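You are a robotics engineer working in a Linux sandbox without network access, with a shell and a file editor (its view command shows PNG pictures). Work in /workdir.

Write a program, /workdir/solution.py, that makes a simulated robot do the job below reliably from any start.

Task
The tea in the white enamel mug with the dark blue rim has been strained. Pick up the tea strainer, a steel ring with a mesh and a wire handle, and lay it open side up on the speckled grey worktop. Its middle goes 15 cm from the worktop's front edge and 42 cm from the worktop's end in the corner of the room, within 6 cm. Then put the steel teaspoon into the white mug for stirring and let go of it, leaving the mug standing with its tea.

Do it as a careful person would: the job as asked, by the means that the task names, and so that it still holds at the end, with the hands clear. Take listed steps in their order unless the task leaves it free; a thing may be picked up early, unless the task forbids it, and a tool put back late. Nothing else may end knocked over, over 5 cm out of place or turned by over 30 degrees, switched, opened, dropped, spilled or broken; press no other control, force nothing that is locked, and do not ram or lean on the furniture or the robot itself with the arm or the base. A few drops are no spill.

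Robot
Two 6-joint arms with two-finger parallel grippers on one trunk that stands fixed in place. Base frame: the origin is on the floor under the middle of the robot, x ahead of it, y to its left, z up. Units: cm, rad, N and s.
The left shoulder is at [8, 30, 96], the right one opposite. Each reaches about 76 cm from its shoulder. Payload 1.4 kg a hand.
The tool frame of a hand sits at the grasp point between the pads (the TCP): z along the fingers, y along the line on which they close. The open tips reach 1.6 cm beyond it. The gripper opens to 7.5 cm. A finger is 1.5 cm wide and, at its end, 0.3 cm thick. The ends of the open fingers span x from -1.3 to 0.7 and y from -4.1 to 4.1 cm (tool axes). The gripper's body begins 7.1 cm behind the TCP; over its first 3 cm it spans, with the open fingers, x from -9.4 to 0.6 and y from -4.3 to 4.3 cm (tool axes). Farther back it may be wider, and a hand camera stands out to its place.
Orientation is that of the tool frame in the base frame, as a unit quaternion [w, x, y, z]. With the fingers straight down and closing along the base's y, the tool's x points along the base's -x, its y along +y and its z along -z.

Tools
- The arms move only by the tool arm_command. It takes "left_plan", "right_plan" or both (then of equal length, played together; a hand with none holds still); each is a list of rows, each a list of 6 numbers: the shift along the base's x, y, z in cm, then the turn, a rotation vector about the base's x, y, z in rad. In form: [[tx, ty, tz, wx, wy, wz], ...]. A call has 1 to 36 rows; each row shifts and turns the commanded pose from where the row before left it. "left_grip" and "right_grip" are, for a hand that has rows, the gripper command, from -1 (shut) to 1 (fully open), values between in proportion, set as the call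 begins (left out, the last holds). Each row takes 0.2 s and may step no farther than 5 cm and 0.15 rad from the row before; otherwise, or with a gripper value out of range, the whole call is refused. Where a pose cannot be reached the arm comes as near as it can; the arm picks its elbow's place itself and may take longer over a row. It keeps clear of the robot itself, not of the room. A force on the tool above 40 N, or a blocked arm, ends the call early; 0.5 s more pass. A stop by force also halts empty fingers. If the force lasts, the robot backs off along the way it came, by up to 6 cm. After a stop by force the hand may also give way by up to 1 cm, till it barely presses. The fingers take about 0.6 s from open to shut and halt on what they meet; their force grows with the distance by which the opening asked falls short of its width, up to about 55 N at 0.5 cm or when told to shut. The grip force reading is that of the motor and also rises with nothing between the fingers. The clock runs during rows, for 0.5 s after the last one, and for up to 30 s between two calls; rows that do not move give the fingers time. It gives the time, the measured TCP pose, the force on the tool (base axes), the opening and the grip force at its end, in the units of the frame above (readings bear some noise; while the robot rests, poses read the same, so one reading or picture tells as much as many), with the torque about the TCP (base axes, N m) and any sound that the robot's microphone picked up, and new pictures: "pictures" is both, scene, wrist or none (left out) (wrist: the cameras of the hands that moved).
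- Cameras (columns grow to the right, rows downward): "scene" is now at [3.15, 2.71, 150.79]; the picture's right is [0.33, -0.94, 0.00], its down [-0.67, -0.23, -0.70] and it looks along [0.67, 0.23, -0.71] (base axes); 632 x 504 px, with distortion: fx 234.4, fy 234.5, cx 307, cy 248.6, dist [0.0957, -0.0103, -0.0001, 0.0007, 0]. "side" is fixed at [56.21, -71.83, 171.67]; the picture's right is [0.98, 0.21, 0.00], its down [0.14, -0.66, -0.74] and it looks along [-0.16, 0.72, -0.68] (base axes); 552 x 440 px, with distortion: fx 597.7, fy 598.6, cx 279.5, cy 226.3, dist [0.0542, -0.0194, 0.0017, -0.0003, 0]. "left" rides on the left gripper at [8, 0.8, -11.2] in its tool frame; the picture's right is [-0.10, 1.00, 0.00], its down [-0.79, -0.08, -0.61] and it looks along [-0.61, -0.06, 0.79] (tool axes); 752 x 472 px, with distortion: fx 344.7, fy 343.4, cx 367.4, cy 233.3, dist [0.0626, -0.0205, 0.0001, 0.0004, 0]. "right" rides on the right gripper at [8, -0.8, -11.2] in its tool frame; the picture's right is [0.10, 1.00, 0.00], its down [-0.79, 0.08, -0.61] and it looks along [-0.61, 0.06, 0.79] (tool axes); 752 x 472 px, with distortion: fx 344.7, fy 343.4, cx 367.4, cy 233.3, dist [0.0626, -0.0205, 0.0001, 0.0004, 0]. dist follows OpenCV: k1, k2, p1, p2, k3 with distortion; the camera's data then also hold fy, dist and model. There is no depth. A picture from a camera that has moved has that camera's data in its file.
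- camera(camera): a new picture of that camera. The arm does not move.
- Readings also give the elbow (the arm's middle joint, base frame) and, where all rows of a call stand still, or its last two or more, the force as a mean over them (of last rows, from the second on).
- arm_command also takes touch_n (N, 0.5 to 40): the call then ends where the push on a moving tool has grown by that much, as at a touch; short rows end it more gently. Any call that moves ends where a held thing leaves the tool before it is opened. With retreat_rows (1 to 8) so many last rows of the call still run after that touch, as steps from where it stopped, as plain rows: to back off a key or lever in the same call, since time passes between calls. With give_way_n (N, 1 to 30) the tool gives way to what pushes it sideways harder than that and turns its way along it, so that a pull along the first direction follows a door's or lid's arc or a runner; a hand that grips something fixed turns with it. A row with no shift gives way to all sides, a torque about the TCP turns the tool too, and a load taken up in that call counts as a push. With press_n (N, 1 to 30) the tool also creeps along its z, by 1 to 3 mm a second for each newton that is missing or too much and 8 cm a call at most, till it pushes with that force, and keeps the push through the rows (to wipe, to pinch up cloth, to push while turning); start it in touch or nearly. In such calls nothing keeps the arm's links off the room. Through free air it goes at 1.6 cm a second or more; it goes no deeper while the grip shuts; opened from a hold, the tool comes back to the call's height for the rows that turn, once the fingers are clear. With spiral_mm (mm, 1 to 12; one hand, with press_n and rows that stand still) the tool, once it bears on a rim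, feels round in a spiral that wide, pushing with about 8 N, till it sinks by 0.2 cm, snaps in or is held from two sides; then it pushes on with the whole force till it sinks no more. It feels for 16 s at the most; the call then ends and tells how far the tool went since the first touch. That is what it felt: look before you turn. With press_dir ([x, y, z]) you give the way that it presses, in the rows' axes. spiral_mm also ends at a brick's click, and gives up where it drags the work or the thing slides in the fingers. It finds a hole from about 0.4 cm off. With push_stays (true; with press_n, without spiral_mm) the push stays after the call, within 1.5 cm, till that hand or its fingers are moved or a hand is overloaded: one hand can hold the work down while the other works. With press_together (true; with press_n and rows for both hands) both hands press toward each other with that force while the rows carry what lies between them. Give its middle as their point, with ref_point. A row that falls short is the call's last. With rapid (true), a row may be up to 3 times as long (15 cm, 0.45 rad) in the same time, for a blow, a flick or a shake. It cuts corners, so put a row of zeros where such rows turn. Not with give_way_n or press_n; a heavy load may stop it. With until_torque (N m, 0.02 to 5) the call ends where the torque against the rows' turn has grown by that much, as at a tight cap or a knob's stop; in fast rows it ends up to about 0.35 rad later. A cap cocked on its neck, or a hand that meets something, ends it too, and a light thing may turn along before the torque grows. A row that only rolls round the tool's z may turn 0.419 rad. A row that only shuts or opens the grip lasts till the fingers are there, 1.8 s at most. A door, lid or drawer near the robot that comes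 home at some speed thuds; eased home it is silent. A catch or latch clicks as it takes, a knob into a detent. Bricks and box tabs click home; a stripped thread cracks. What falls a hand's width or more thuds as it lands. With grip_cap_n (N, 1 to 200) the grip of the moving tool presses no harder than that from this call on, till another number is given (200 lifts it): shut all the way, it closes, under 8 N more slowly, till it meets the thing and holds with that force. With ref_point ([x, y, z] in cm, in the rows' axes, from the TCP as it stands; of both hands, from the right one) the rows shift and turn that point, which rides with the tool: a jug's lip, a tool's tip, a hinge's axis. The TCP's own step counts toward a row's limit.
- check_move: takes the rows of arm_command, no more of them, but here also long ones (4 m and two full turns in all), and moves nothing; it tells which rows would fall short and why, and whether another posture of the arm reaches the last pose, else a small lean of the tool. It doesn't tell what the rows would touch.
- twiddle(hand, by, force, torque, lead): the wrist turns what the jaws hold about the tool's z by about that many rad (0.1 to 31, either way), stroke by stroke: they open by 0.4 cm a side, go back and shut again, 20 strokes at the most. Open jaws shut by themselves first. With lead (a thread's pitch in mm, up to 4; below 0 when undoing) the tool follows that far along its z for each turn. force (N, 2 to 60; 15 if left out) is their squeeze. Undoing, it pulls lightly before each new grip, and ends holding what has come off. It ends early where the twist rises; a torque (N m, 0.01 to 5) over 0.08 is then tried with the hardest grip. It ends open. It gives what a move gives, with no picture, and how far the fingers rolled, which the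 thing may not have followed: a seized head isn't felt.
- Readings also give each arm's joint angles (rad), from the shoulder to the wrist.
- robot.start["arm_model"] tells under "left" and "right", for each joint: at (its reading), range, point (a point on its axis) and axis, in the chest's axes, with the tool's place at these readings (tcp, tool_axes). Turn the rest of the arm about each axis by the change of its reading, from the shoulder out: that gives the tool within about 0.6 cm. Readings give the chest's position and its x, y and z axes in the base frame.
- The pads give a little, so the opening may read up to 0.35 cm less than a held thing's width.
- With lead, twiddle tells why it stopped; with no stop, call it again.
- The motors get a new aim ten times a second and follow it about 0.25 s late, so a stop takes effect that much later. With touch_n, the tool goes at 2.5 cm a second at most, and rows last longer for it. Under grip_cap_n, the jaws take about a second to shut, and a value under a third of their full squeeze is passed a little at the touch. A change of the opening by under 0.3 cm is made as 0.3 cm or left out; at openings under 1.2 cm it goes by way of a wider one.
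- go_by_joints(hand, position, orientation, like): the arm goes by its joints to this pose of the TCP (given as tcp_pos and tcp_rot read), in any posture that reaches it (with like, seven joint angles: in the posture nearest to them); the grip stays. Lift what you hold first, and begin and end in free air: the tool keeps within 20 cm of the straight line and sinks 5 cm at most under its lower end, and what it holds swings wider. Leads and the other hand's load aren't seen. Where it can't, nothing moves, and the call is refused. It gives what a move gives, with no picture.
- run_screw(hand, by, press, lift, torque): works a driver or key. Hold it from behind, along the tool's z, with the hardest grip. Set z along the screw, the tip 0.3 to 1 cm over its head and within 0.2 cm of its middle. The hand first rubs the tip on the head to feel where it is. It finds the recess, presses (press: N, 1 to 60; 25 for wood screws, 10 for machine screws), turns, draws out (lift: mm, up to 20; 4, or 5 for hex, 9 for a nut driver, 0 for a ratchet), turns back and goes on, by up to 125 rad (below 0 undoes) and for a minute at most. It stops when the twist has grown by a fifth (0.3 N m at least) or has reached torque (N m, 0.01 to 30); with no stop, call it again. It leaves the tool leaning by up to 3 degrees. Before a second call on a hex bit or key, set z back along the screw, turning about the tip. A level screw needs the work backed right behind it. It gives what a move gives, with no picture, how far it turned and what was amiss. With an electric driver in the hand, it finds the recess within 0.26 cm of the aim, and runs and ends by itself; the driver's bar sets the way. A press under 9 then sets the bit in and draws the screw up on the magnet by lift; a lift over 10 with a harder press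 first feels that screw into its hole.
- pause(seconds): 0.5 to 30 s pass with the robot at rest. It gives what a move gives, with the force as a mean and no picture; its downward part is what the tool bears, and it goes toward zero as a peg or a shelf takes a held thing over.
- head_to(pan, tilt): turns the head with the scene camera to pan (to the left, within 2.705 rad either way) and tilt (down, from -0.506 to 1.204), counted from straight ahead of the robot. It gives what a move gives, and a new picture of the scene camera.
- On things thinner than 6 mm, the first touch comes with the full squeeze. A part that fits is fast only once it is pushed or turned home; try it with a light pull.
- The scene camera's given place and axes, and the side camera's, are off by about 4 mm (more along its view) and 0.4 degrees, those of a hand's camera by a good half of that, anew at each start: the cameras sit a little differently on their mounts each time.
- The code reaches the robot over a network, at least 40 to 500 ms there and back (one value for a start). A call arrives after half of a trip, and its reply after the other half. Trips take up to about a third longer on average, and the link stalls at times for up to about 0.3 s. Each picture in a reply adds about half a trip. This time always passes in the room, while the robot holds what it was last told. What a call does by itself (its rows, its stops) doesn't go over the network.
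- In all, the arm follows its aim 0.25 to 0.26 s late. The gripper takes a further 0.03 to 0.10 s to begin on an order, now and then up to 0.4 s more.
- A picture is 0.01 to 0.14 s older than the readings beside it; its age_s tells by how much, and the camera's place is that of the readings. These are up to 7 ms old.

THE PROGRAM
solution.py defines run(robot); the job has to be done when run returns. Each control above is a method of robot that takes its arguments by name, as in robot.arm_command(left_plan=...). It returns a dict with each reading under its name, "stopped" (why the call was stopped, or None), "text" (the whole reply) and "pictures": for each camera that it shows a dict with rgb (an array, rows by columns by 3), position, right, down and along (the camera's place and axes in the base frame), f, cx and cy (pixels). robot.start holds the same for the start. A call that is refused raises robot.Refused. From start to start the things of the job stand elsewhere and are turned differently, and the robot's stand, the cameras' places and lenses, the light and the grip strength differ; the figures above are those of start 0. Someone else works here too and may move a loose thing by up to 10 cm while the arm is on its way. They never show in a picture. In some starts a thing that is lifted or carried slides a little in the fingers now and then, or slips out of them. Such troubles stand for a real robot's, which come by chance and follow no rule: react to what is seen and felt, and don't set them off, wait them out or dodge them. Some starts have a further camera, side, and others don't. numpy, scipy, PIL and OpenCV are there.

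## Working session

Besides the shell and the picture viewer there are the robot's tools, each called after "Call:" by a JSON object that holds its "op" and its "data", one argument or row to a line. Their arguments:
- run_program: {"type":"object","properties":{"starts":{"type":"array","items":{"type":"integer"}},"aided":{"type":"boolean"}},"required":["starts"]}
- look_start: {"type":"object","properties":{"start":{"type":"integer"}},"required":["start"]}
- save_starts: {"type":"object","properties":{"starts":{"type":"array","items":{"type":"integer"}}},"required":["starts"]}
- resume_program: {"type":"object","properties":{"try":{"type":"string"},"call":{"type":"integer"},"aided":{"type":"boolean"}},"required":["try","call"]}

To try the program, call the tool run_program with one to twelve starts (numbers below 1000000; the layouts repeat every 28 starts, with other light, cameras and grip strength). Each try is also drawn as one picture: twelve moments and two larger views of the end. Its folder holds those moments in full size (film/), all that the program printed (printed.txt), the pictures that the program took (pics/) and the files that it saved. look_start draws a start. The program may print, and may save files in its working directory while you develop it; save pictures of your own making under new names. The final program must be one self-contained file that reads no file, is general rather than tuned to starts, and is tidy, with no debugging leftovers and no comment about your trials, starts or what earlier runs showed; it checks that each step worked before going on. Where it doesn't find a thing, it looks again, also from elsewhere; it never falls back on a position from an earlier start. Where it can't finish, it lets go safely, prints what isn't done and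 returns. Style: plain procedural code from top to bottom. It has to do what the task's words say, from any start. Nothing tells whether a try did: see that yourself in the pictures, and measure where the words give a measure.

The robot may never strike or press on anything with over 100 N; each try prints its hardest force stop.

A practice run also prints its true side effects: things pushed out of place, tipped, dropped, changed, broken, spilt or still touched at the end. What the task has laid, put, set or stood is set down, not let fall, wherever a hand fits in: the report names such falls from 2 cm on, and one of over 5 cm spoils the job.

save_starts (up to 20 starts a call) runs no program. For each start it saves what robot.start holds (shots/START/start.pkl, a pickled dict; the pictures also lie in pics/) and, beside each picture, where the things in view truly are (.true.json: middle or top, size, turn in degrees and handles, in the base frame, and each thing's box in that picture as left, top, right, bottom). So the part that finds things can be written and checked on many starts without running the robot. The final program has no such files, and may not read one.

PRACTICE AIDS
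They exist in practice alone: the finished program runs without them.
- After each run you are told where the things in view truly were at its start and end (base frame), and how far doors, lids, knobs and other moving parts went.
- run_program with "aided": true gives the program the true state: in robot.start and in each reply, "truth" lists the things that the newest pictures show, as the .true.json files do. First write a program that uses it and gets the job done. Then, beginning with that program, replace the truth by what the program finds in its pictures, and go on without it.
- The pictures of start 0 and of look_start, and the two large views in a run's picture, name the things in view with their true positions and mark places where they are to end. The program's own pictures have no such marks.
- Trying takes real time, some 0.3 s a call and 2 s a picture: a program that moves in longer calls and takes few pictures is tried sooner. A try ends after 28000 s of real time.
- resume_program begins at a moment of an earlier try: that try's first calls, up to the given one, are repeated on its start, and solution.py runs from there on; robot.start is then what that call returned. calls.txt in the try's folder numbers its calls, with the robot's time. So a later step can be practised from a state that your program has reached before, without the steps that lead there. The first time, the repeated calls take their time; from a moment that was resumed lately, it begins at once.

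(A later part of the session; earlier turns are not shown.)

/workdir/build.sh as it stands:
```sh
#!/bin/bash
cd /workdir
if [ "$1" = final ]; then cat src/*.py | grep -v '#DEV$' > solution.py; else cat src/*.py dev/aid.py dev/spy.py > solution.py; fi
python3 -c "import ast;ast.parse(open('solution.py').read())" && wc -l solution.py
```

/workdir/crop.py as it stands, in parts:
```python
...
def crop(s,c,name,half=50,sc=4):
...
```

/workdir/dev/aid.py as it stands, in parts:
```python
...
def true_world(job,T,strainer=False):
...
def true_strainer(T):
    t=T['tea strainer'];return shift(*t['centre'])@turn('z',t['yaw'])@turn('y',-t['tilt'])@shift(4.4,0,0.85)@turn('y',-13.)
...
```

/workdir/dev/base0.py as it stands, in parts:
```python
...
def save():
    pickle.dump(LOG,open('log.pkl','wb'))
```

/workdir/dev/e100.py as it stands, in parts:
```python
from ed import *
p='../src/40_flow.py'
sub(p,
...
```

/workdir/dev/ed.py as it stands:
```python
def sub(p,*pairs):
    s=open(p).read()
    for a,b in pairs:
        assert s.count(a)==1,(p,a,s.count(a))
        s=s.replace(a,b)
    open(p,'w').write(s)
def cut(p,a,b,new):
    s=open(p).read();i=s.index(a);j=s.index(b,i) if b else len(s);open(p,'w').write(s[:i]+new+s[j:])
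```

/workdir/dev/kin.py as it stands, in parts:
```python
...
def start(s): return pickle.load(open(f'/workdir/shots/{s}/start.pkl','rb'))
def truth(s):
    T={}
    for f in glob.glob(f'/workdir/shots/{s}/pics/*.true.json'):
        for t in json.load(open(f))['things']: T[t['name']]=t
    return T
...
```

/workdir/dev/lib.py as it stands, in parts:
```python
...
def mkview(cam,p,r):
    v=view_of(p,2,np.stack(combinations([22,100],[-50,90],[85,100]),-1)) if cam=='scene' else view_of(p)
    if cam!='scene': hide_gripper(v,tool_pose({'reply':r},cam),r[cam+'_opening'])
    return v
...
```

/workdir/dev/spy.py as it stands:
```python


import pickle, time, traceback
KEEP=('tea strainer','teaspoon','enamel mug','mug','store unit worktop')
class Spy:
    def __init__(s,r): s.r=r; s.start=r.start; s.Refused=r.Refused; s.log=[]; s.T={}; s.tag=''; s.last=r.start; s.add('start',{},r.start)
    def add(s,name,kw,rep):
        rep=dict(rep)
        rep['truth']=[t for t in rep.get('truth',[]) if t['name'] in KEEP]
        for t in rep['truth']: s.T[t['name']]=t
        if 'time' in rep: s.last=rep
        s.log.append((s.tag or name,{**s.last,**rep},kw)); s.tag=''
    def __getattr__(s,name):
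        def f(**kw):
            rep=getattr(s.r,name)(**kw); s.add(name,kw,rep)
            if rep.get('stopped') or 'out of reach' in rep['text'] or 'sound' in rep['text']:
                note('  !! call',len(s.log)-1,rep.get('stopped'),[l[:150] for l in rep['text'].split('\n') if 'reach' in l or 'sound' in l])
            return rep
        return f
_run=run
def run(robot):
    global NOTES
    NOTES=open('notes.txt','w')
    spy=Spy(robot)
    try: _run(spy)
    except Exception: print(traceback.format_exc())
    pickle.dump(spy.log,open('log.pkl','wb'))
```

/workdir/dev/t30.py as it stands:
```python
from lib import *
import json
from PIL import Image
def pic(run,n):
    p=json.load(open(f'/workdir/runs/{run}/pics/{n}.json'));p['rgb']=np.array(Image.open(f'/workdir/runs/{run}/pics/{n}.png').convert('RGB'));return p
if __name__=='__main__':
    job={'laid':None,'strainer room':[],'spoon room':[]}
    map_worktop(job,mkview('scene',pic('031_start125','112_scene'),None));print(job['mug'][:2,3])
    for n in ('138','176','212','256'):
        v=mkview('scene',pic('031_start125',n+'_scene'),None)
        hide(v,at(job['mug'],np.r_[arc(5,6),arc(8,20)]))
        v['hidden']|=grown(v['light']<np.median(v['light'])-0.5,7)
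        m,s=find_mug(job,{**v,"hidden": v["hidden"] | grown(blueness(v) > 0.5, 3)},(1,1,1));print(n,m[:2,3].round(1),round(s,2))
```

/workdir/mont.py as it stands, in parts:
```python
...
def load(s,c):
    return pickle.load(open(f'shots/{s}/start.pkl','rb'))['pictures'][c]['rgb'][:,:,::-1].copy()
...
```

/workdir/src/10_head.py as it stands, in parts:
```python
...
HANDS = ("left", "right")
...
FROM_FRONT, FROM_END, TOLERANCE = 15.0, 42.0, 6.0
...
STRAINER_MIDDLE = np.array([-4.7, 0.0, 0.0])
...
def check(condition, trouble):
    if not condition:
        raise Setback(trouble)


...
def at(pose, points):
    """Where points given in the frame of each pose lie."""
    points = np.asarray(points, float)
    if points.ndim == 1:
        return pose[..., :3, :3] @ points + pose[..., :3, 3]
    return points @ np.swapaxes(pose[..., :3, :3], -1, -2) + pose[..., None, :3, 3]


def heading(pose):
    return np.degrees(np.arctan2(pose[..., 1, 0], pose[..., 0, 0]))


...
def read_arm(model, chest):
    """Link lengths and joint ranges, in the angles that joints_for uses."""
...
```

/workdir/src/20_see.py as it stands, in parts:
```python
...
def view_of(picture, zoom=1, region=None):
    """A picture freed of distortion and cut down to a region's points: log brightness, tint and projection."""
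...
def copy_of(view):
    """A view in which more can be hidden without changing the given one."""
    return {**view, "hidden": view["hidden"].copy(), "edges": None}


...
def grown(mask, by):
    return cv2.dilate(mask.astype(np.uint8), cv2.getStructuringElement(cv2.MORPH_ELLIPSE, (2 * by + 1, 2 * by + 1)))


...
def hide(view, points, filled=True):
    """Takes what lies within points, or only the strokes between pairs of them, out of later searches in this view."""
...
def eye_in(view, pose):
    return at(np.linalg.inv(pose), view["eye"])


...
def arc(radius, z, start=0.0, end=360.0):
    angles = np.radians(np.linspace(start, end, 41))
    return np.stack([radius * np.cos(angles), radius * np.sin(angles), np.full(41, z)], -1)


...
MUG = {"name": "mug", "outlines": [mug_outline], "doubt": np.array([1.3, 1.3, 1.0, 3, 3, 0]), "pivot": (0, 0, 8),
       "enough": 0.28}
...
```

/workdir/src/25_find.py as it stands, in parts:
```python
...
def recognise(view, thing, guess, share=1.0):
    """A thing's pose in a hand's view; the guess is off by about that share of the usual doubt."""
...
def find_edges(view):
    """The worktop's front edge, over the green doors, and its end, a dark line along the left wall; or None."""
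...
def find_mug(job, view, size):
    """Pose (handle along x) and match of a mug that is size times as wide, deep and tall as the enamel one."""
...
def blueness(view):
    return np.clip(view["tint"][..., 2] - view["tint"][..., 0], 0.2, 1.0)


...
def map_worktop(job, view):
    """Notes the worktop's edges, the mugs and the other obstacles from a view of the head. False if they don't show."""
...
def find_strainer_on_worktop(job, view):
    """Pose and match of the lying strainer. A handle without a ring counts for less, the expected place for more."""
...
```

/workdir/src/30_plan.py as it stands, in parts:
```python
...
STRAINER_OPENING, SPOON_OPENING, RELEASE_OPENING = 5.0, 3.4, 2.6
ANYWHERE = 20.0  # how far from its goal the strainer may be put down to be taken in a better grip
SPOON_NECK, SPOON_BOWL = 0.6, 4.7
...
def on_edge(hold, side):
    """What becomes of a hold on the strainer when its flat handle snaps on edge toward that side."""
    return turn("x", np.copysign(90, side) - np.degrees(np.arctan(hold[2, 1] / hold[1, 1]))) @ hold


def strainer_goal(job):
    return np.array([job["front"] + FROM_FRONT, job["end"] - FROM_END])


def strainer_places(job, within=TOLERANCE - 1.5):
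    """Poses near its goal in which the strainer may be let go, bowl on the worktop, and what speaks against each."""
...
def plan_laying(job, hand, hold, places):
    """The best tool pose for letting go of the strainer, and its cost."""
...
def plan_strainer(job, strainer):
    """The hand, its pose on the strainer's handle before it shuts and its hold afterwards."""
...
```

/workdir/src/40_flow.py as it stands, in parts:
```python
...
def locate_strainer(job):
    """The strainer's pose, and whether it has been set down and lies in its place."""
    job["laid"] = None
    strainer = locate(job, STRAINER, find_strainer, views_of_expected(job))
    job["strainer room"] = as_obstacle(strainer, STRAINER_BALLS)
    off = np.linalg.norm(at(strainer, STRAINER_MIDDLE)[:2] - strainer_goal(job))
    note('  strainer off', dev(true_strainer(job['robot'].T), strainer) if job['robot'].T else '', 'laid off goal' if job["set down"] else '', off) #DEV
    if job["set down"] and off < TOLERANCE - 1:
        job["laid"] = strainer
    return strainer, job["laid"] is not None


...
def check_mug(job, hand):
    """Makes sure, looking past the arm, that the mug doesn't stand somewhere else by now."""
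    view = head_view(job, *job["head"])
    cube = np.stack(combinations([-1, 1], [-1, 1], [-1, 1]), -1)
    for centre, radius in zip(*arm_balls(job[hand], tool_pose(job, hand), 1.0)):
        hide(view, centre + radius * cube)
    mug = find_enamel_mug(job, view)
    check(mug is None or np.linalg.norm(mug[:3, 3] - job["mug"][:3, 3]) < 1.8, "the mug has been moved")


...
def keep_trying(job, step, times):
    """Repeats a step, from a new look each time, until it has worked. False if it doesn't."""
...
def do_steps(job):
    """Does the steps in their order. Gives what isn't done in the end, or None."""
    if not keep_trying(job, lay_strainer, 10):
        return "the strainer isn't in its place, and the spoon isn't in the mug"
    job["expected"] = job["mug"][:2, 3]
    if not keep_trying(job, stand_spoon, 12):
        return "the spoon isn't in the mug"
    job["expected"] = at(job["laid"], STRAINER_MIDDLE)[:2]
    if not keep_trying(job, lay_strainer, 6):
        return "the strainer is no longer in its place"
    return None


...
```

```bash
cd /workdir/dev && cat > t31.py <<'EOF'
from t30 import *
import lib,io; lib.NOTES=io.StringIO()
job={'laid':None,'strainer room':[],'spoon room':[]}
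for n in ('004','042','112','152','188','224'):
    map_worktop(job,mkview('scene',pic('031_start125',n+'_scene'),None));print(n,job['mug'][:2,3].round(1),end='; ')
print()
for n in ('138','176','212','256'):
  for mode in range(3):
    v=mkview('scene',pic('031_start125',n+'_scene'),None)
    if mode>0: v['hidden']|=grown(v['light']<np.median(v['light'])-0.7,5)
    if mode>1: hide(v,at(job['mug'],np.r_[arc(5,14),arc(8,25)]))
    m,s=find_mug(job,{**v,"hidden": v["hidden"] | grown(blueness(v) > 0.5, 3)},(1,1,1));print(n,mode,m[:2,3].round(1),round(s,2),end='; ')
  print()
EOF
python3 t31.py; grep -n "def edge_maps" -A24 ../src/20_see.py | cut -c1-140; grep -n camera ../runs/031_start125/calls.txt | tr '\n' ' '
```

```text
004 [45.  -2.5]; 042 [45.1 -2.5]; 112 [45.  -2.5]; 152 [45.  -2.5]; 188 [45.  -2.5]; 224 [45.1 -2.5]; 
138 0 [45.  -2.5] 0.28; 138 1 [45.2 -2.5] 0.18; 138 2 [53.8 30.2] 0.15; 
176 0 [44.8 -2.4] 0.28; 176 1 [45.2 -2.5] 0.17; 176 2 [53.7 30.2] 0.14; 
212 0 [44.9 -2.5] 0.26; 212 1 [45.2 -2.5] 0.17; 212 2 [53.6 30. ] 0.14; 
256 0 [53.8 30.2] 0.21; 256 1 [53.8 30.2] 0.13; 256 2 [53.9 30.2] 0.13; 
80:def edge_maps(view):
81-    """For each direction, how much each pixel speaks for (up to 1) or against an edge or line running that way."""
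82-    across, along = 0.55 + 0.55 * view["zoom"], 4.0
83-    rows, columns = np.mgrid[-10:11, -10:11]
84-    maps = np.empty((DIRECTIONS, *view["light"].shape), np.float32)
85-    for layer, angle in zip(maps, np.arange(DIRECTIONS) * np.pi / DIRECTIONS):
86-        a = (columns * np.cos(angle) + rows * np.sin(angle)) / along
87-        b = (rows * np.cos(angle) - columns * np.sin(angle)) / across
88-        bell = np.exp(-(a * a + b * b) / 2)
89-        step, line = b * bell, 0.7 * (b * b - np.average(b * b, weights=bell)) * bell
90-        energy = cv2.magnitude(*(cv2.filter2D(view["light"], -1, kernel / bell.sum()) for kernel in (step, line)))
91-        layer[:] = energy / (0.003 + np.exp(cv2.blur(np.log(energy + 0.002), (41, 41))))
92-    strongest = cv2.dilate(maps.max(0), np.ones((5, 5), np.uint8))
93-    maps -= 0.7 + 0.4 * maps.mean(0)
94-    maps *= (view["hidden"] == 0) / (2 + 0.85 * strongest)
95-    maps[:, [0, -1]] = maps[:, :, [0, -1]] = 0
96-    return maps
97-
98-
99-def match(view, outline, poses):
100-    """How well the picture bears out an outline (pairs of points) at each pose: about 0 by chance, 1 at best."""
101-    if view["edges"] is None:
102-        view["edges"] = edge_maps(view)
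103-    height, width = view["light"].shape
104-    ends = np.c_[outline.reshape(-1, 3), np.ones(2 * len(outline))].T.astype(np.float32)
4:4 5.7 s camera 33:33 69.2 s camera 57:57 115.6 s camera 61:61 133.5 s camera 86:86 184.9 s camera 90:90 202.7 s camera 113:113 248.3 s camera 121:121 264.4 s camera 125:125 282.2 s camera 147:147 326.9 s camera 155:155 343.1 s camera 159:159 360.6 s camera 181:181 405.0 s camera 189:189 421.1 s camera 193:193 439.0 s camera 223:223 492.3 s camera 230:230 506.9 s camera 234:234 524.4 s camera 
```

```bash
cd /workdir/dev && cat > t32.py <<'EOF'
from t30 import *
import lib,io,glob,re; lib.NOTES=io.StringIO()
job={'laid':None,'strainer room':[],'spoon room':[],'ruled out':[]}
map_worktop(job,mkview('scene',pic('031_start125','112_scene'),None))
for n in ('138','176','212','256'):
    v=mkview('scene',pic('031_start125',n+'_scene'),None);hide(v,at(job['mug'],np.r_[arc(5,6),arc(8,25)]))
    m,s=find_mug(job,{**v,"hidden": v["hidden"] | grown(blueness(v) > 0.5, 3)},(1,1,1));print(n,m[:2,3].round(1),round(s,3),end='; ')
print()
map_worktop(job,mkview('scene',pic('031_start126','041_scene'),None));job['expected']=strainer_goal(job);print(job['expected'])
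for n in ('041','083'):
    p,s=find_strainer_on_worktop(job,mkview('scene',pic('031_start126',n+'_scene'),None));print(n,at(p,STRAINER_MIDDLE).round(1),round(heading(p)),round(s,2))
for n in ('037','086'):
    v=view_of(pic('031_start126',n+'_left'));v['hidden'][200:]=1
    v0=view_of(pic('031_start126',n+'_left'))
    e=recognise(v0,MUG,job['mug'],1.5)@np.linalg.inv(job['mug']);v={**copy_of(v),'matrix':v['matrix']@e,'eye':eye_in(v,e)}
    p,s=find_strainer_on_worktop(job,v);print(n,at(p,STRAINER_MIDDLE).round(1),round(heading(p)),round(s,2))
E=[]
for f in sorted(glob.glob('../runs/0[12]*/notes.txt')):
    if int(f.split('/')[2][:3])<16: continue
    for l in open(f):
        m=re.search(r'strainer off \[(.*)\] laid off goal (.*)',l)
        if m:
            d=np.array(m[1].split(),float);E.append((np.hypot(d[0],d[1]-4.7*np.radians(d[5])),float(m[2])))
E=np.array(E);print(len(E),'err',np.percentile(E[:,0],[50,75,90,95,100]).round(1),'measured off',np.percentile(E[:,1],[50,75,90,95,100]).round(1))
EOF
python3 t32.py; grep -n "def strainer_places" -A14 ../src/30_plan.py | cut -c1-140; grep -n "^MUG = " -A2 ../src/20_see.py
```

```text
138 [53.8 30.2] 0.226; 176 [53.8 30.2] 0.222; 212 [53.8 30.2] 0.22; 256 [53.8 30.2] 0.214; 
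[48.2 20.2]
041 [63.4 19.9 93. ] -3 0.16
083 [63.2 19.8 93. ] -3 0.17
037 [62.7 19.1 93. ] -4 0.16
086 [63.3 18.9 93. ] -3 0.3
73 err [ 0.8  1.3  1.9  2.4 23.1] measured off [ 1.4  2.3  3.   3.4 21. ]
75:def strainer_places(job, within=TOLERANCE - 1.5):
76-    """Poses near its goal in which the strainer may be let go, bowl on the worktop, and what speaks against each."""
77-    steps = np.linspace(-0.9, 0.9, 9) * within
78-    dx, dy, yaw = combinations(steps, steps, np.arange(-180, 180, 15))
79-    goal = strainer_goal(job)
80-    flat = shift(goal[0] + dx, goal[1] + dy, WORKTOP + BOWL_DEPTH) @ turn("z", yaw) @ shift(*-STRAINER_MIDDLE)
81-    balls = at(flat, STRAINER_BALLS[:, :3])
82-    gap = (gap_to_things(job, balls) - STRAINER_BALLS[:, 3]).min(1)
83-    ring_off = np.linalg.norm(flat[:, :2, 3] - goal, axis=1)
84-    cost = ((1.5 * np.hypot(dx, dy) / within) ** 2 + 0.4 * np.maximum(0, ring_off + 1 - within)
85-            + 3 * np.maximum(0, 1 - gap / 3.5) ** 2)
86-    cost[(gap < 0.8) | (np.hypot(dx, dy) > within) | (balls[..., 0].min(1) < job["front"] + 1)] = np.inf
87-    best = np.argsort(cost)[:500]
88-    return flat[best], cost[best]
89-
228:MUG = {"name": "mug", "outlines": [mug_outline], "doubt": np.array([1.3, 1.3, 1.0, 3, 3, 0]), "pivot": (0, 0, 8),
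229-       "enough": 0.28}
230-STRAINER = {"name": "strainer", "outlines": [strainer_outline], "doubt": np.array([1.3, 1.3, 1.0, 3, 3, 5]),
```

```bash
cd /workdir/dev && cat > t33.py <<'EOF'
from t30 import *
import lib,io,glob,re,os; lib.NOTES=io.StringIO()
for d in sorted(glob.glob('../runs/02[56]*')+glob.glob('../runs/031*')):
    run=os.path.basename(d);n=[os.path.basename(f)[:-4] for f in sorted(glob.glob(d+'/pics/*scene.png'))][2]
    print(run[9:],np.round(find_edges(mkview('scene',pic(run,n),None)),1),end='; ')
EOF
python3 t33.py; cd ..; echo; grep -n "def map_worktop" -A12 src/25_find.py | cut -c1-140; python3 -c "
from PIL import Image
o=Image.new('RGB',(1260,400))
o.paste(Image.open('runs/031_start126/pics/005_scene.png').convert('RGB').crop((150,150,465,350)).resize((630,400),Image.LANCZOS),(0,0))
o.paste(Image.open('runs/031_start126/pics/018_left.png').convert('RGB').resize((630,395),Image.LANCZOS),(630,0))
o.save('v/a.png')"
```

```text
112 [33.3 61.1]; 113 [49.4 66. ]; 114 [38.  62.6]; 115 [34.  62.2]; 116 [38.5 61.7]; 117 [38.6 64.9]; 118 [33.2 61.6]; 119 [38.3 66.3]; 120 [32.9 61.4]; 121 [49.  66.8]; 122 [37.6 66.5]; 123 [37.8 61.5]; 124 [37.7 61.3]; 125 [33.2 62.2]; 126 [52.9 60.7]; 127 [33.1 66.5]; 128 [32.4 61.8]; 129 [53.4 62.1]; 130 [38.1 67.2]; 131 [38.9 68. ]; 132 [44.2 61.7]; 133 [38.  61.8]; 134 [53.2 62.8]; 135 [53.5 61.4]; 136 [53.8 60.6]; 
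81:def map_worktop(job, view):
82-    """Notes the worktop's edges, the mugs and the other obstacles from a view of the head. False if they don't show."""
83-    if "mug" not in job:
84-        edges = find_edges(view)
85-        if edges is None:
86-            return False
87-        job["front"], job["end"] = edges
88-    mug = find_enamel_mug(job, view)
89-    if mug is None:
90-        return False
91-    blue, blue_score = find_mug(job, {**view, "light": blueness(view)}, BLUE_MUG_SIZE)
92-    x, y = map_grid()
93-    job["mug"], job["mugs"] = mug, [mug]
```

View /workdir/v/a.png

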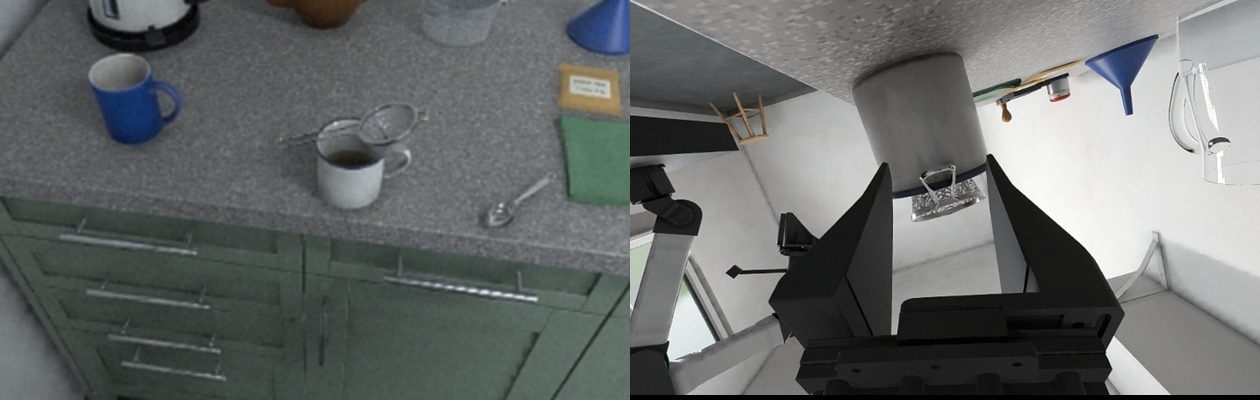

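```bash
cd /workdir/dev && cat t3.py | head -30; (timeout 280 python3 t3.py 14 17 22 23 24 9 2>&1 | grep -v "spoon\|look" | cut -c1-150) ; cat > e101.py <<'EOF'
from ed import *
sub('../src/40_flow.py',
('''    check(mug is None or np.linalg.norm(mug[:3, 3] - job["mug"][:3, 3]) < 1.8, "the mug has been moved")''',
'''    moved = 0 if mug is None else np.linalg.norm(mug[:3, 3] - job["mug"][:3, 3])
    check(not 1.8 < moved < 15, "the mug has been moved")  # a match further off is the other mug'''),
('keep_trying(job, stand_spoon, 12)','keep_trying(job, stand_spoon, 20)'))
sub('../src/30_plan.py',('within=TOLERANCE - 1.5','within=TOLERANCE - 2.5'))
EOF
python3 e101.py; echo AFTER; (timeout 280 python3 t3.py 14 17 22 23 24 9 2>&1 | grep -v "spoon\|look" | cut -c1-150)
```

```text
import lib,io
from lib import *
d=start(0);job={h:{**read_arm(d['arm_model'][h],np.array([0,0,96.])),'failed':[]} for h in HANDS}
for s in map(int,sys.argv[1:]) if sys.argv[1:] else range(28):
    lib.NOTES=io.StringIO()
    T=truth(s);true_world(job,T);t=time.time()
    try:
        plan_strainer(job,true_strainer(T));t1=time.time()-t
        true_world(job,T,True);t=time.time()
        plan_spoon(job,true_spoon(T),3.)
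    except Setback as e: note(e)
    print(s,round(t1,1),round(time.time()-t,1),lib.NOTES.getvalue().replace('\n',' ').replace(' plan',''))
AFTER
```

```bash
cd /workdir && sed -n '/^def plan_laying/,/^def spoon_grips/p' src/30_plan.py | head -60
```

```text
def plan_laying(job, hand, hold, places):
    """The best tool pose for letting go of the strainer, and its cost."""
    flat, place_cost = places
    index, slope, roll = combinations(np.arange(len(flat)), [9, 4, 0], [-40, -25, -12, 0, 12, 25, 40])
    index = index.astype(int)
    tools = flat[index] @ turn("y", -slope) @ turn("x", roll) @ hold
    cost = place_cost[index] + (9 - slope) / 9 + (roll / 20) ** 2 + 2 * digging(tools, STRAINER_OPENING)
    cost = awkwardness(job, hand, tools, STRAINER_OPENING, cost)
    cost = awkwardness(job, hand, backed_off(tools, 1, 4), STRAINER_OPENING, cost)
    return tools[np.argmin(cost)], cost.min()


def plan_strainer(job, strainer):
    """The hand, its pose on the strainer's handle before it shuts and its hold afterwards."""
    along, flip, tilt, skew, roll = combinations([-11.6, -10.8, -9.0, -7.0, -5.5], [0, 180], np.arange(-30, 46, 5),
                                                 np.arange(-30, 31, 10), np.r_[-60:-30:8, -28:29:4, 36:61:8])
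    grips = strainer_grip(along, flip, tilt, skew, roll)
    tools = strainer @ grips
    base_cost = np.abs(skew) / 3 + (roll / 13) ** 2 + ((tilt - 20) / 40) ** 2 + 2 * digging(tools, STRAINER_OPENING)
    base_cost += np.maximum(0, along + 7) + flip / 45
    base_cost[at(tools, FINGERTIP)[:, 2] < WORKTOP + FINGERTIP_RADIUS] = np.inf
    best_cost, best = np.inf, None
    for within in (TOLERANCE - 1.5, ANYWHERE):
        places = strainer_places(job, within)
        for hand in HANDS:
            cost = gripping_cost(job, hand, tools, STRAINER_OPENING, base_cost)
            cost = awkwardness(job, hand, backed_off(tools, 2.5, 2.5), STRAINER_OPENING, cost)
            for lean in np.unique(tilt):
                i = np.argmin(np.where(tilt == lean, cost, np.inf))
                if tilt[i] == lean and cost[i] < best_cost:
                    hold = strainer_grip(along[i], flip[i], lean, 0, roll[i])
                    likely_hold = on_edge(hold, roll[i]) if abs(roll[i]) > 30 else hold
                    total = cost[i] + plan_laying(job, hand, likely_hold, places)[1]
                    if total < best_cost:
                        best_cost, best = total, (hand, grips[i], hold)
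                        NOTE = (hand, along[i], lean, skew[i], roll[i], cost[i], total, within) #DEV
        if best:
            note('strainer plan', NOTE) #DEV
            return best
    raise Setback("no grip on the strainer is within reach")


def spoon_grip(along, flip, tilt, skew=0.0, roll=0.0):
    """The tool in the lying spoon's frame, fingertips on the worktop at both sides of the handle."""
    return (shift(along, 0, FINGERTIP_RADIUS) @ turn("x", roll) @ turn("z", flip + skew) @ pointing_down(tilt)
            @ shift(*-FINGERTIP))


def spoon_grips():
```

```bash
cd /workdir/dev && cat > e102.py <<'EOF'
from ed import *
sub('../src/30_plan.py',('within=TOLERANCE - 2.5','within=NEAR_GOAL'),('(TOLERANCE - 1.5, ANYWHERE)','(NEAR_GOAL, ANYWHERE)'),
('''ANYWHERE = 20.0  # how far from its goal the strainer may be put down to be taken in a better grip''',
'''NEAR_GOAL, ANYWHERE = 3.5, 20.0  # how far from its goal the strainer may be put: for good, and to be gripped anew'''))
EOF
python3 e102.py; cat > t34.py <<'EOF'
import lib,io
from lib import *
d=start(0);job={h:{**read_arm(d['arm_model'][h],np.array([0,0,96.])),'failed':[]} for h in HANDS}
for s in range(28):
    lib.NOTES=io.StringIO()
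    T=truth(s);true_world(job,T)
    hand,grip,hold=plan_strainer(job,true_strainer(T));out=[]
    for w in (4.5,3.5):
        P=strainer_places(job,w)
        for h in (hold,on_edge(hold,1),on_edge(hold,-1)):
            t,c=plan_laying(job,hand,h,P);o=np.linalg.norm(at(t@np.linalg.inv(h),STRAINER_MIDDLE)[:2]-strainer_goal(job))
            out.append(f'{o:.1f}/{c:.1f}' if np.isfinite(c) else '-')
        out.append('|')
    print(s,*out)
EOF
timeout 550 python3 t34.py
```

```text
0 2.0/0.6 1.0/3.3 2.9/4.5 | 1.1/1.1 0.8/3.7 2.2/5.4 |
1 1.0/0.5 2.0/3.7 1.4/3.2 | 0.7/1.0 0.8/4.2 1.1/3.7 |
2 1.0/0.2 1.4/3.2 1.4/3.2 | 0.7/0.7 1.1/3.6 1.1/3.6 |
3 1.0/0.2 1.4/3.2 1.4/3.2 | 1.1/0.7 1.1/3.6 1.6/3.7 |
4 1.0/0.2 1.4/3.2 1.0/3.2 | 1.1/0.7 1.1/3.7 0.8/3.7 |
5 2.9/1.9 2.3/4.4 4.2/6.9 | 2.2/2.6 1.8/4.9 3.3/10.4 |
6 1.0/0.2 1.4/3.2 1.0/3.1 | 0.7/0.7 1.1/3.6 1.1/3.6 |
7 1.0/0.2 1.0/3.2 1.4/3.4 | 1.1/0.7 1.1/3.7 1.1/3.9 |
8 1.0/0.2 1.4/3.2 1.0/3.1 | 0.7/0.7 1.1/3.6 1.1/3.6 |
9 1.0/0.5 1.0/3.3 1.4/3.2 | 0.7/1.0 0.8/3.8 1.1/3.6 |
10 1.0/0.3 1.4/3.2 1.4/3.5 | 1.1/0.7 1.1/3.7 1.1/4.1 |
11 1.0/0.3 1.4/3.2 1.4/3.8 | 0.7/0.7 1.1/3.7 1.8/4.4 |
12 2.2/1.7 2.0/4.3 4.2/6.7 | 2.2/2.4 1.8/4.8 3.1/9.1 |
13 3.2/1.7 2.0/3.9 3.7/6.3 | 1.8/2.3 1.6/4.4 3.2/8.8 |
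14 1.0/0.5 1.4/3.4 1.4/3.3 | 0.7/1.0 0.8/4.0 1.1/3.8 |
15 1.0/0.2 1.4/3.2 1.0/3.1 | 0.7/0.7 1.1/3.6 1.1/3.6 |
16 1.0/0.2 1.0/3.1 1.0/3.1 | 1.1/0.7 1.1/3.6 0.8/3.6 |
17 1.0/0.8 1.0/3.6 1.0/3.8 | 1.1/1.2 1.1/4.0 1.6/4.1 |
18 2.9/2.7 2.3/5.0 4.3/10.5 | 2.8/3.8 2.2/5.7 - |
19 2.9/2.3 2.3/4.9 4.1/7.8 | 2.2/3.3 1.8/5.6 3.2/14.2 |
20 1.0/0.2 1.0/3.3 1.4/3.2 | 0.7/0.7 0.8/3.7 1.1/3.6 |
21 1.0/0.3 1.0/3.4 1.0/3.4 | 0.7/0.8 1.1/3.9 0.8/3.9 |
22 1.0/0.5 1.4/3.4 1.0/3.4 | 0.7/1.0 1.1/3.9 1.1/3.9 |
23 1.0/0.5 1.4/3.5 1.4/3.4 | 0.7/1.0 1.1/4.0 1.1/3.9 |
24 1.0/0.5 1.4/3.4 1.0/3.4 | 0.7/1.0 1.1/3.9 1.1/3.9 |
25 2.2/1.0 2.0/3.8 3.2/5.6 | 1.7/1.6 1.6/4.2 2.5/6.6 |
26 2.2/1.1 2.0/3.8 3.2/5.8 | 1.7/1.7 1.6/4.3 2.5/6.9 |
27 1.0/0.6 2.0/3.4 1.0/3.1 | 0.7/1.1 1.6/4.0 0.8/3.6 |
```

```bash
cd /workdir && sed -i 's/off < TOLERANCE - 1:/off < TOLERANCE - 1.5:/' src/40_flow.py && grep -n "TOLERANCE" src/*.py | cut -c1-110; awk 'NR>=14&&NR<=32{printf "%s:%s%s ", $1,$2,substr($4,1,1)}' runs/031_start126/calls.txt; cat > solution.py <<'EOF'
def run(robot):
    s = robot.start
    print({k: s[k] for k in s if k.startswith("left_") and k[5:] in ("opening", "grip_force", "tcp_pos")})
    robot.camera(camera="left")
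EOF
```

```text
src/10_head.py:17:FROM_FRONT, FROM_END, TOLERANCE = 15.0, 42.0, 6.0
src/40_flow.py:178:    if job["set down"] and off < TOLERANCE - 1.5:
14:33.9a 15:39.3a 16:41.0a 17:47.4a 18:48.7a 19:49.5a 20:50.5a 21:51.3a 22:52.2a 23:53.1a 24:54.0a 25:55.5a 26:57.2a 27:58.3a 28:60.5a 29:61.4a 30:67.9a 31:69.4a 32:69.6c 
```

Call:
{"op": "resume_program", "data": {
  "try": "031_start126",
  "call": 22,
  "aided": true
}}

```text
start 126: the program ran to its end; ended at 53 s after 1 calls; force stops 0; side effects: strainer is still touched; picture: runs/032_start126/film.png
truly, at the start (base frame, cm): tea strainer middle [58.1, 5.8, 100.7], turned -90.0 degrees; store unit worktop top [83.4, -8.0, 91.0], turned -90.0 degrees; teaspoon middle [58.9, -16.2, 91.7], turned 142.0 degrees; enamel mug middle [58.4, 4.0, 95.0], turned -80.0 degrees; mug middle [64.4, 34.7, 95.7], turned -90.0 degrees; folded cleaning cloth middle [68.0, -30.0, 91.3], its own corners [[59.9, -21.8, 91.1], [59.8, -22.5, 91.3], [60.3, -22.4, 91.4], [60.6, -22.1, 91.6]], 26% lying open; marker pen middle [65.0, -50.0, 91.9], turned -20.0 degrees; top store unit drawer middle [77.2, 35.7, 77.9], slid to 0.0 (shut 0.0, open 47.5); kettle switch middle [80.3, 38.3, 94.8], turned to 0.0 degrees (shut 0.0, open 14.0); batch card middle [66.0, -65.0, 91.0], its own corners [[61.8, -58.9, 91.0], [62.7, -71.6, 91.0], [70.2, -71.1, 91.0], [69.3, -58.4, 91.0]], 100% lying open; labelled sachet middle [83.0, -27.0, 91.4]; left store unit cupboard drawer middle [77.2, -10.4, 77.9], slid to 0.0 (shut 0.0, open 47.5); labelled sachet middle [83.0, -40.0, 91.4]
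truly, at the end (base frame, cm): tea strainer middle [69.5, 20.0, 93.9], turned -4.0 degrees; store unit worktop top [83.4, -8.0, 91.0], turned -90.0 degrees; teaspoon middle [58.9, -16.2, 91.7], turned 142.0 degrees; enamel mug middle [58.4, 4.0, 95.0], turned -80.0 degrees; mug middle [64.4, 34.7, 95.7], turned -90.0 degrees; kettle switch middle [80.3, 38.3, 94.8], turned to 0.0 degrees (shut 0.0, open 14.0); top store unit drawer middle [77.2, 35.7, 77.9], slid to 0.0 (shut 0.0, open 47.5); teapot middle [97.0, 15.0, 96.9], turned -70.0 degrees; kettle middle [90.0, 40.7, 102.4], turned -90.0 degrees; second store unit drawer middle [77.2, 35.7, 63.5], slid to 0.0 (shut 0.0, open 47.5); left store unit cupboard drawer middle [77.2, -10.4, 77.9], slid to 0.0 (shut 0.0, open 47.5); kettle base middle [90.0, 43.8, 92.1], turned -90.0 degrees; teapot lid middle [97.1, 14.7, 103.9], turned -70.0 degrees; kettle lid middle [90.1, 43.5, 112.5], turned to -0.0 degrees (shut 0.0, open 82.0)
truly, parts that move: top store unit drawer slides from 0 (shut) to 475 (open) mm: 0 at the start, 0 to 0 on the way, 0 at the end; kettle switch turns from 0 (shut) to 14 (open) degrees: 0 at the start, 0 to 0 on the way, 0 at the end; left store unit cupboard drawer slides from 0 (shut) to 475 (open) mm: 0 at the start, 0 to 0 on the way, 0 at the end; kettle lid turns from 0 (shut) to 82 (open) degrees: -0 at the start, -0 to -0 on the way, -0 at the end; second store unit drawer slides from 0 (shut) to 475 (open) mm: 0 at the start, 0 to 0 on the way, 0 at the end
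{'left_tcp_pos': [61.03, 19.74, 92.1], 'left_opening': 1.71, 'left_grip_force': 12.5}
```

```bash
cd /workdir && cp final_v1.py solution.py; ls runs/032*/pics
```

```text
030_left.json
030_left.png
```

```bash
cd /workdir && cat > solution.py <<'EOF'
def run(robot):
    s = robot.start
    print({k: s[k] for k in s if k.startswith("left_") and k[5:] in ("opening", "grip_force", "tcp_pos")})
    robot.camera(camera="left")
EOF
```

```text
(no output)
```

Call:
{"op": "resume_program", "data": {
  "try": "031_start126",
  "call": 27,
  "aided": true
}}

```text
start 126: the program ran to its end; ended at 59 s after 1 calls; force stops 0; side effects: none; picture: runs/033_start126/film.png
truly, at the start (base frame, cm): tea strainer middle [58.1, 5.8, 100.7], turned -90.0 degrees; store unit worktop top [83.4, -8.0, 91.0], turned -90.0 degrees; teaspoon middle [58.9, -16.2, 91.7], turned 142.0 degrees; enamel mug middle [58.4, 4.0, 95.0], turned -80.0 degrees; mug middle [64.4, 34.7, 95.7], turned -90.0 degrees; folded cleaning cloth middle [68.0, -30.0, 91.3], its own corners [[59.9, -21.8, 91.1], [59.8, -22.5, 91.3], [60.3, -22.4, 91.4], [60.6, -22.1, 91.6]], 26% lying open; marker pen middle [65.0, -50.0, 91.9], turned -20.0 degrees; top store unit drawer middle [77.2, 35.7, 77.9], slid to 0.0 (shut 0.0, open 47.5); kettle switch middle [80.3, 38.3, 94.8], turned to 0.0 degrees (shut 0.0, open 14.0); batch card middle [66.0, -65.0, 91.0], its own corners [[61.8, -58.9, 91.0], [62.7, -71.6, 91.0], [70.2, -71.1, 91.0], [69.3, -58.4, 91.0]], 100% lying open; labelled sachet middle [83.0, -27.0, 91.4]; left store unit cupboard drawer middle [77.2, -10.4, 77.9], slid to 0.0 (shut 0.0, open 47.5); labelled sachet middle [83.0, -40.0, 91.4]
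truly, at the end (base frame, cm): tea strainer middle [63.5, 20.0, 93.4], turned -3.0 degrees; store unit worktop top [83.4, -8.0, 91.0], turned -90.0 degrees; teaspoon middle [58.9, -16.2, 91.7], turned 142.0 degrees; enamel mug middle [58.4, 4.0, 95.0], turned -80.0 degrees; mug middle [64.4, 34.7, 95.7], turned -90.0 degrees; kettle switch middle [80.3, 38.3, 94.8], turned to 0.0 degrees (shut 0.0, open 14.0); top store unit drawer middle [77.2, 35.7, 77.9], slid to 0.0 (shut 0.0, open 47.5); kettle middle [90.0, 40.7, 102.4], turned -90.0 degrees; teapot middle [97.0, 15.0, 96.9], turned -70.0 degrees; left store unit cupboard drawer middle [77.2, -10.4, 77.9], slid to 0.0 (shut 0.0, open 47.5); second store unit drawer middle [77.2, 35.7, 63.5], slid to 0.0 (shut 0.0, open 47.5); kettle base middle [90.0, 43.8, 92.1], turned -90.0 degrees; teapot lid middle [97.1, 14.7, 103.9], turned -70.0 degrees; kettle lid middle [90.1, 43.5, 112.5], turned to -0.0 degrees (shut 0.0, open 82.0)
truly, parts that move: top store unit drawer slides from 0 (shut) to 475 (open) mm: 0 at the start, 0 to 0 on the way, 0 at the end; kettle switch turns from 0 (shut) to 14 (open) degrees: 0 at the start, 0 to 0 on the way, 0 at the end; left store unit cupboard drawer slides from 0 (shut) to 475 (open) mm: 0 at the start, 0 to 0 on the way, 0 at the end; second store unit drawer slides from 0 (shut) to 475 (open) mm: 0 at the start, 0 to 0 on the way, 0 at the end; kettle lid turns from 0 (shut) to 82 (open) degrees: -0 at the start, -0 to -0 on the way, -0 at the end
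{'left_tcp_pos': [57.7, 19.73, 94.36], 'left_opening': 5.02, 'left_grip_force': 0.0}
```

```bash
cd /workdir && cp final_v1.py solution.py; ls runs/033*/pics
```

```text
038_left.json
038_left.png
```

```bash
cd /workdir && python3 - <<'EOF'
import glob,re,pickle,numpy as np
from scipy.spatial.transform import Rotation as R
rows=[]
for f in sorted(glob.glob('runs/*/notes.txt')):
    if int(f[5:8])<13: continue
    t=open(f).read().split('spoon plan')[0]
    m=re.search(r'(\d+) down open ([\d.]+) Fz (\S+)',t)
    if not m: continue
    i=int(m[1]);L=pickle.load(open(f.replace('notes.txt','log.pkl'),'rb'))
    def S(k):
        s=[x for x in L[k][1]['truth'] if x['name']=='tea strainer'];return s[0] if s else None
    if not all(S(k) for k in range(i,i+4)): continue
    a=np.radians(S(i)['yaw']);e=np.array([np.cos(a),np.sin(a),0])
    d=[round(float((np.array(S(k+1)['centre'])-S(k)['centre'])@e),1) for k in range(i,i+3)]
    r=L[i][1];w,x,y,z=r['left_tcp_rot'];M=R.from_quat([x,y,z,w]).as_matrix()
    rows.append((round(sum(d),1),f[5:16],d,'open',m[2],'Fz',m[3],'z',S(i)['centre'][2],'tilt',S(i)['tilt'],'tcpz',r['left_tcp_pos'][2],'lean',round(np.degrees(np.arccos(-M[2,2])))))
rows.sort()
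for r in rows[:9]+rows[-3:]: print(*r)
print(len(rows),[r[0] for r in rows])
EOF
```

```text
-1.1 023_start45 [-0.2, -0.9, -0.0] open 0.23 Fz 3 z 94.4 tilt 27 tcpz 92.43 lean 73
-0.8 017_start45 [-0.1, -0.7, 0.0] open 0.23 Fz 2.1 z 94.4 tilt 28 tcpz 92.49 lean 73
-0.6 018_start73 [-0.1, -0.5, 0.0] open 0.23 Fz 1.8 z 94.2 tilt 27 tcpz 92.57 lean 73
-0.6 027_start11 [-0.6, 0.0, 0.0] open 1.72 Fz 6.6 z 94.3 tilt 7 tcpz 92.28 lean 30
-0.4 015_start4/ [-0.4, 0.0, 0.0] open 1.77 Fz 6.8 z 94.0 tilt 8 tcpz 93.5 lean 37
-0.4 017_start15 [-0.4, 0.0, 0.0] open 1.76 Fz 5.8 z 93.9 tilt 7 tcpz 92.94 lean 35
-0.4 017_start19 [-0.4, 0.0, 0.0] open 1.74 Fz 5.2 z 94.3 tilt 1 tcpz 92.66 lean 40
-0.4 018_start57 [-0.4, 0.0, 0.0] open 1.76 Fz 5.7 z 93.9 tilt 7 tcpz 93.5 lean 35
-0.4 018_start58 [-0.4, 0.0, 0.0] open 1.73 Fz 6.1 z 94.3 tilt 5 tcpz 92.71 lean 35
0.0 024_start38 [-0.0, 0.0, 0.0] open 1.75 Fz 4.3 z 94.1 tilt 3 tcpz 92.01 lean 36
0.0 024_start52 [-0.0, 0.0, 0.0] open 1.71 Fz 2.2 z 94.1 tilt 16 tcpz 91.96 lean 50
0.1 017_start54 [0.1, 0.0, 0.0] open 1.76 Fz 4.3 z 94.8 tilt 1 tcpz 92.77 lean 45
47 [-1.1, -0.8, -0.6, -0.6, -0.4, -0.4, -0.4, -0.4, -0.4, -0.4, -0.3, -0.3, -0.3, -0.3, -0.3, -0.3, -0.3, -0.3, -0.3, -0.3, -0.2, -0.2, -0.2, -0.2, -0.2, -0.2, -0.2, -0.2, -0.2, -0.2, -0.1, -0.1, -0.1, -0.1, -0.1, -0.1, -0.1, -0.1, -0.1, -0.1, -0.1, -0.1, 0.0, 0.0, 0.0, 0.0, 0.1]
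```

```bash
cd /workdir && ./build.sh final && awk 'length>120' solution.py | wc -l && cp solution.py final_v2.py && md5sum solution.py && diff final_v1.py solution.py | grep '^>' | cut -c1-130
```

```text
1453 solution.py
0
d26635c6acf501f062914d1ff14b02c6  solution.py
> NEAR_GOAL, ANYWHERE = 3.5, 20.0  # how far from its goal the strainer may be put: for good, and to be gripped anew
> def strainer_places(job, within=NEAR_GOAL):
>     for within in (NEAR_GOAL, ANYWHERE):
>     if job["set down"] and off < TOLERANCE - 1.5:
>     moved = 0 if mug is None else np.linalg.norm(mug[:3, 3] - job["mug"][:3, 3])
>     check(not 1.8 < moved < 15, "the mug has been moved")  # a match further off is the other mug
>     if not keep_trying(job, stand_spoon, 20):
```

Call:
{"op": "resume_program", "data": {
  "try": "031_start126",
  "call": 27
}}

```text
start 126: the program crashed; ended at 58 s after 0 calls; force stops 0; side effects: none; picture: runs/034_start126/film.png
truly, at the start (base frame, cm): tea strainer middle [58.1, 5.8, 100.7], turned -90.0 degrees; store unit worktop top [83.4, -8.0, 91.0], turned -90.0 degrees; teaspoon middle [58.9, -16.2, 91.7], turned 142.0 degrees; enamel mug middle [58.4, 4.0, 95.0], turned -80.0 degrees; mug middle [64.4, 34.7, 95.7], turned -90.0 degrees; folded cleaning cloth middle [68.0, -30.0, 91.3], its own corners [[59.9, -21.8, 91.1], [59.8, -22.5, 91.3], [60.3, -22.4, 91.4], [60.6, -22.1, 91.6]], 26% lying open; marker pen middle [65.0, -50.0, 91.9], turned -20.0 degrees; top store unit drawer middle [77.2, 35.7, 77.9], slid to 0.0 (shut 0.0, open 47.5); kettle switch middle [80.3, 38.3, 94.8], turned to 0.0 degrees (shut 0.0, open 14.0); batch card middle [66.0, -65.0, 91.0], its own corners [[61.8, -58.9, 91.0],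 [62.7, -71.6, 91.0], [70.2, -71.1, 91.0], [69.3, -58.4, 91.0]], 100% lying open; labelled sachet middle [83.0, -27.0, 91.4]; left store unit cupboard drawer middle [77.2, -10.4, 77.9], slid to 0.0 (shut 0.0, open 47.5); labelled sachet middle [83.0, -40.0, 91.4]
truly, at the end (base frame, cm): tea strainer middle [64.1, 19.9, 93.4], turned -3.0 degrees; store unit worktop top [83.4, -8.0, 91.0], turned -90.0 degrees; teaspoon middle [58.9, -16.2, 91.7], turned 142.0 degrees; enamel mug middle [58.4, 4.0, 95.0], turned -80.0 degrees; mug middle [64.4, 34.7, 95.7], turned -90.0 degrees; kettle switch middle [80.3, 38.3, 94.8], turned to 0.0 degrees (shut 0.0, open 14.0); top store unit drawer middle [77.2, 35.7, 77.9], slid to 0.0 (shut 0.0, open 47.5); kettle middle [90.0, 40.7, 102.4], turned -90.0 degrees; teapot middle [97.0, 15.0, 96.9], turned -70.0 degrees; left store unit cupboard drawer middle [77.2, -10.4, 77.9], slid to 0.0 (shut 0.0, open 47.5); second store unit drawer middle [77.2, 35.7, 63.5], slid to 0.0 (shut 0.0, open 47.5); kettle base middle [90.0, 43.8, 92.1], turned -90.0 degrees; teapot lid middle [97.1, 14.7, 103.9], turned -70.0 degrees; kettle lid middle [90.1, 43.5, 112.5], turned to -0.0 degrees (shut 0.0, open 82.0)
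truly, parts that move: top store unit drawer slides from 0 (shut) to 475 (open) mm: 0 at the start, 0 to 0 on the way, 0 at the end; kettle switch turns from 0 (shut) to 14 (open) degrees: 0 at the start, 0 to 0 on the way, 0 at the end; left store unit cupboard drawer slides from 0 (shut) to 475 (open) mm: 0 at the start, 0 to 0 on the way, 0 at the end; second store unit drawer slides from 0 (shut) to 475 (open) mm: 0 at the start, 0 to 0 on the way, 0 at the end; kettle lid turns from 0 (shut) to 82 (open) degrees: -0 at the start, -0 to -0 on the way, -0 at the end
Traceback (most recent call last):
  File "solution.py", line 1443, in run
    tool, view = tool_pose(job, hand), view_of(robot.start["pictures"][hand])
                                               ~~~~~~~~~~~~~~~~~~~~~~~^^^^^^
KeyError: 'left'
```

```bash
cd /workdir && python3 - <<'EOF'
import pickle,json
d=pickle.load(open('shots/14/start.pkl','rb'))
shim='''
_run=run
def run(robot):
    robot.start["arm_model"]=%s
    robot.start["pictures"]={h:robot.camera(camera=h)["pictures"][h] for h in HANDS}
    _run(robot)
'''%json.dumps(d['arm_model'])
open('dev/shim.py','w').write(shim)
open('solution.py','w').write(open('final_v2.py').read()+shim)
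EOF
```

```text
(no output)
```

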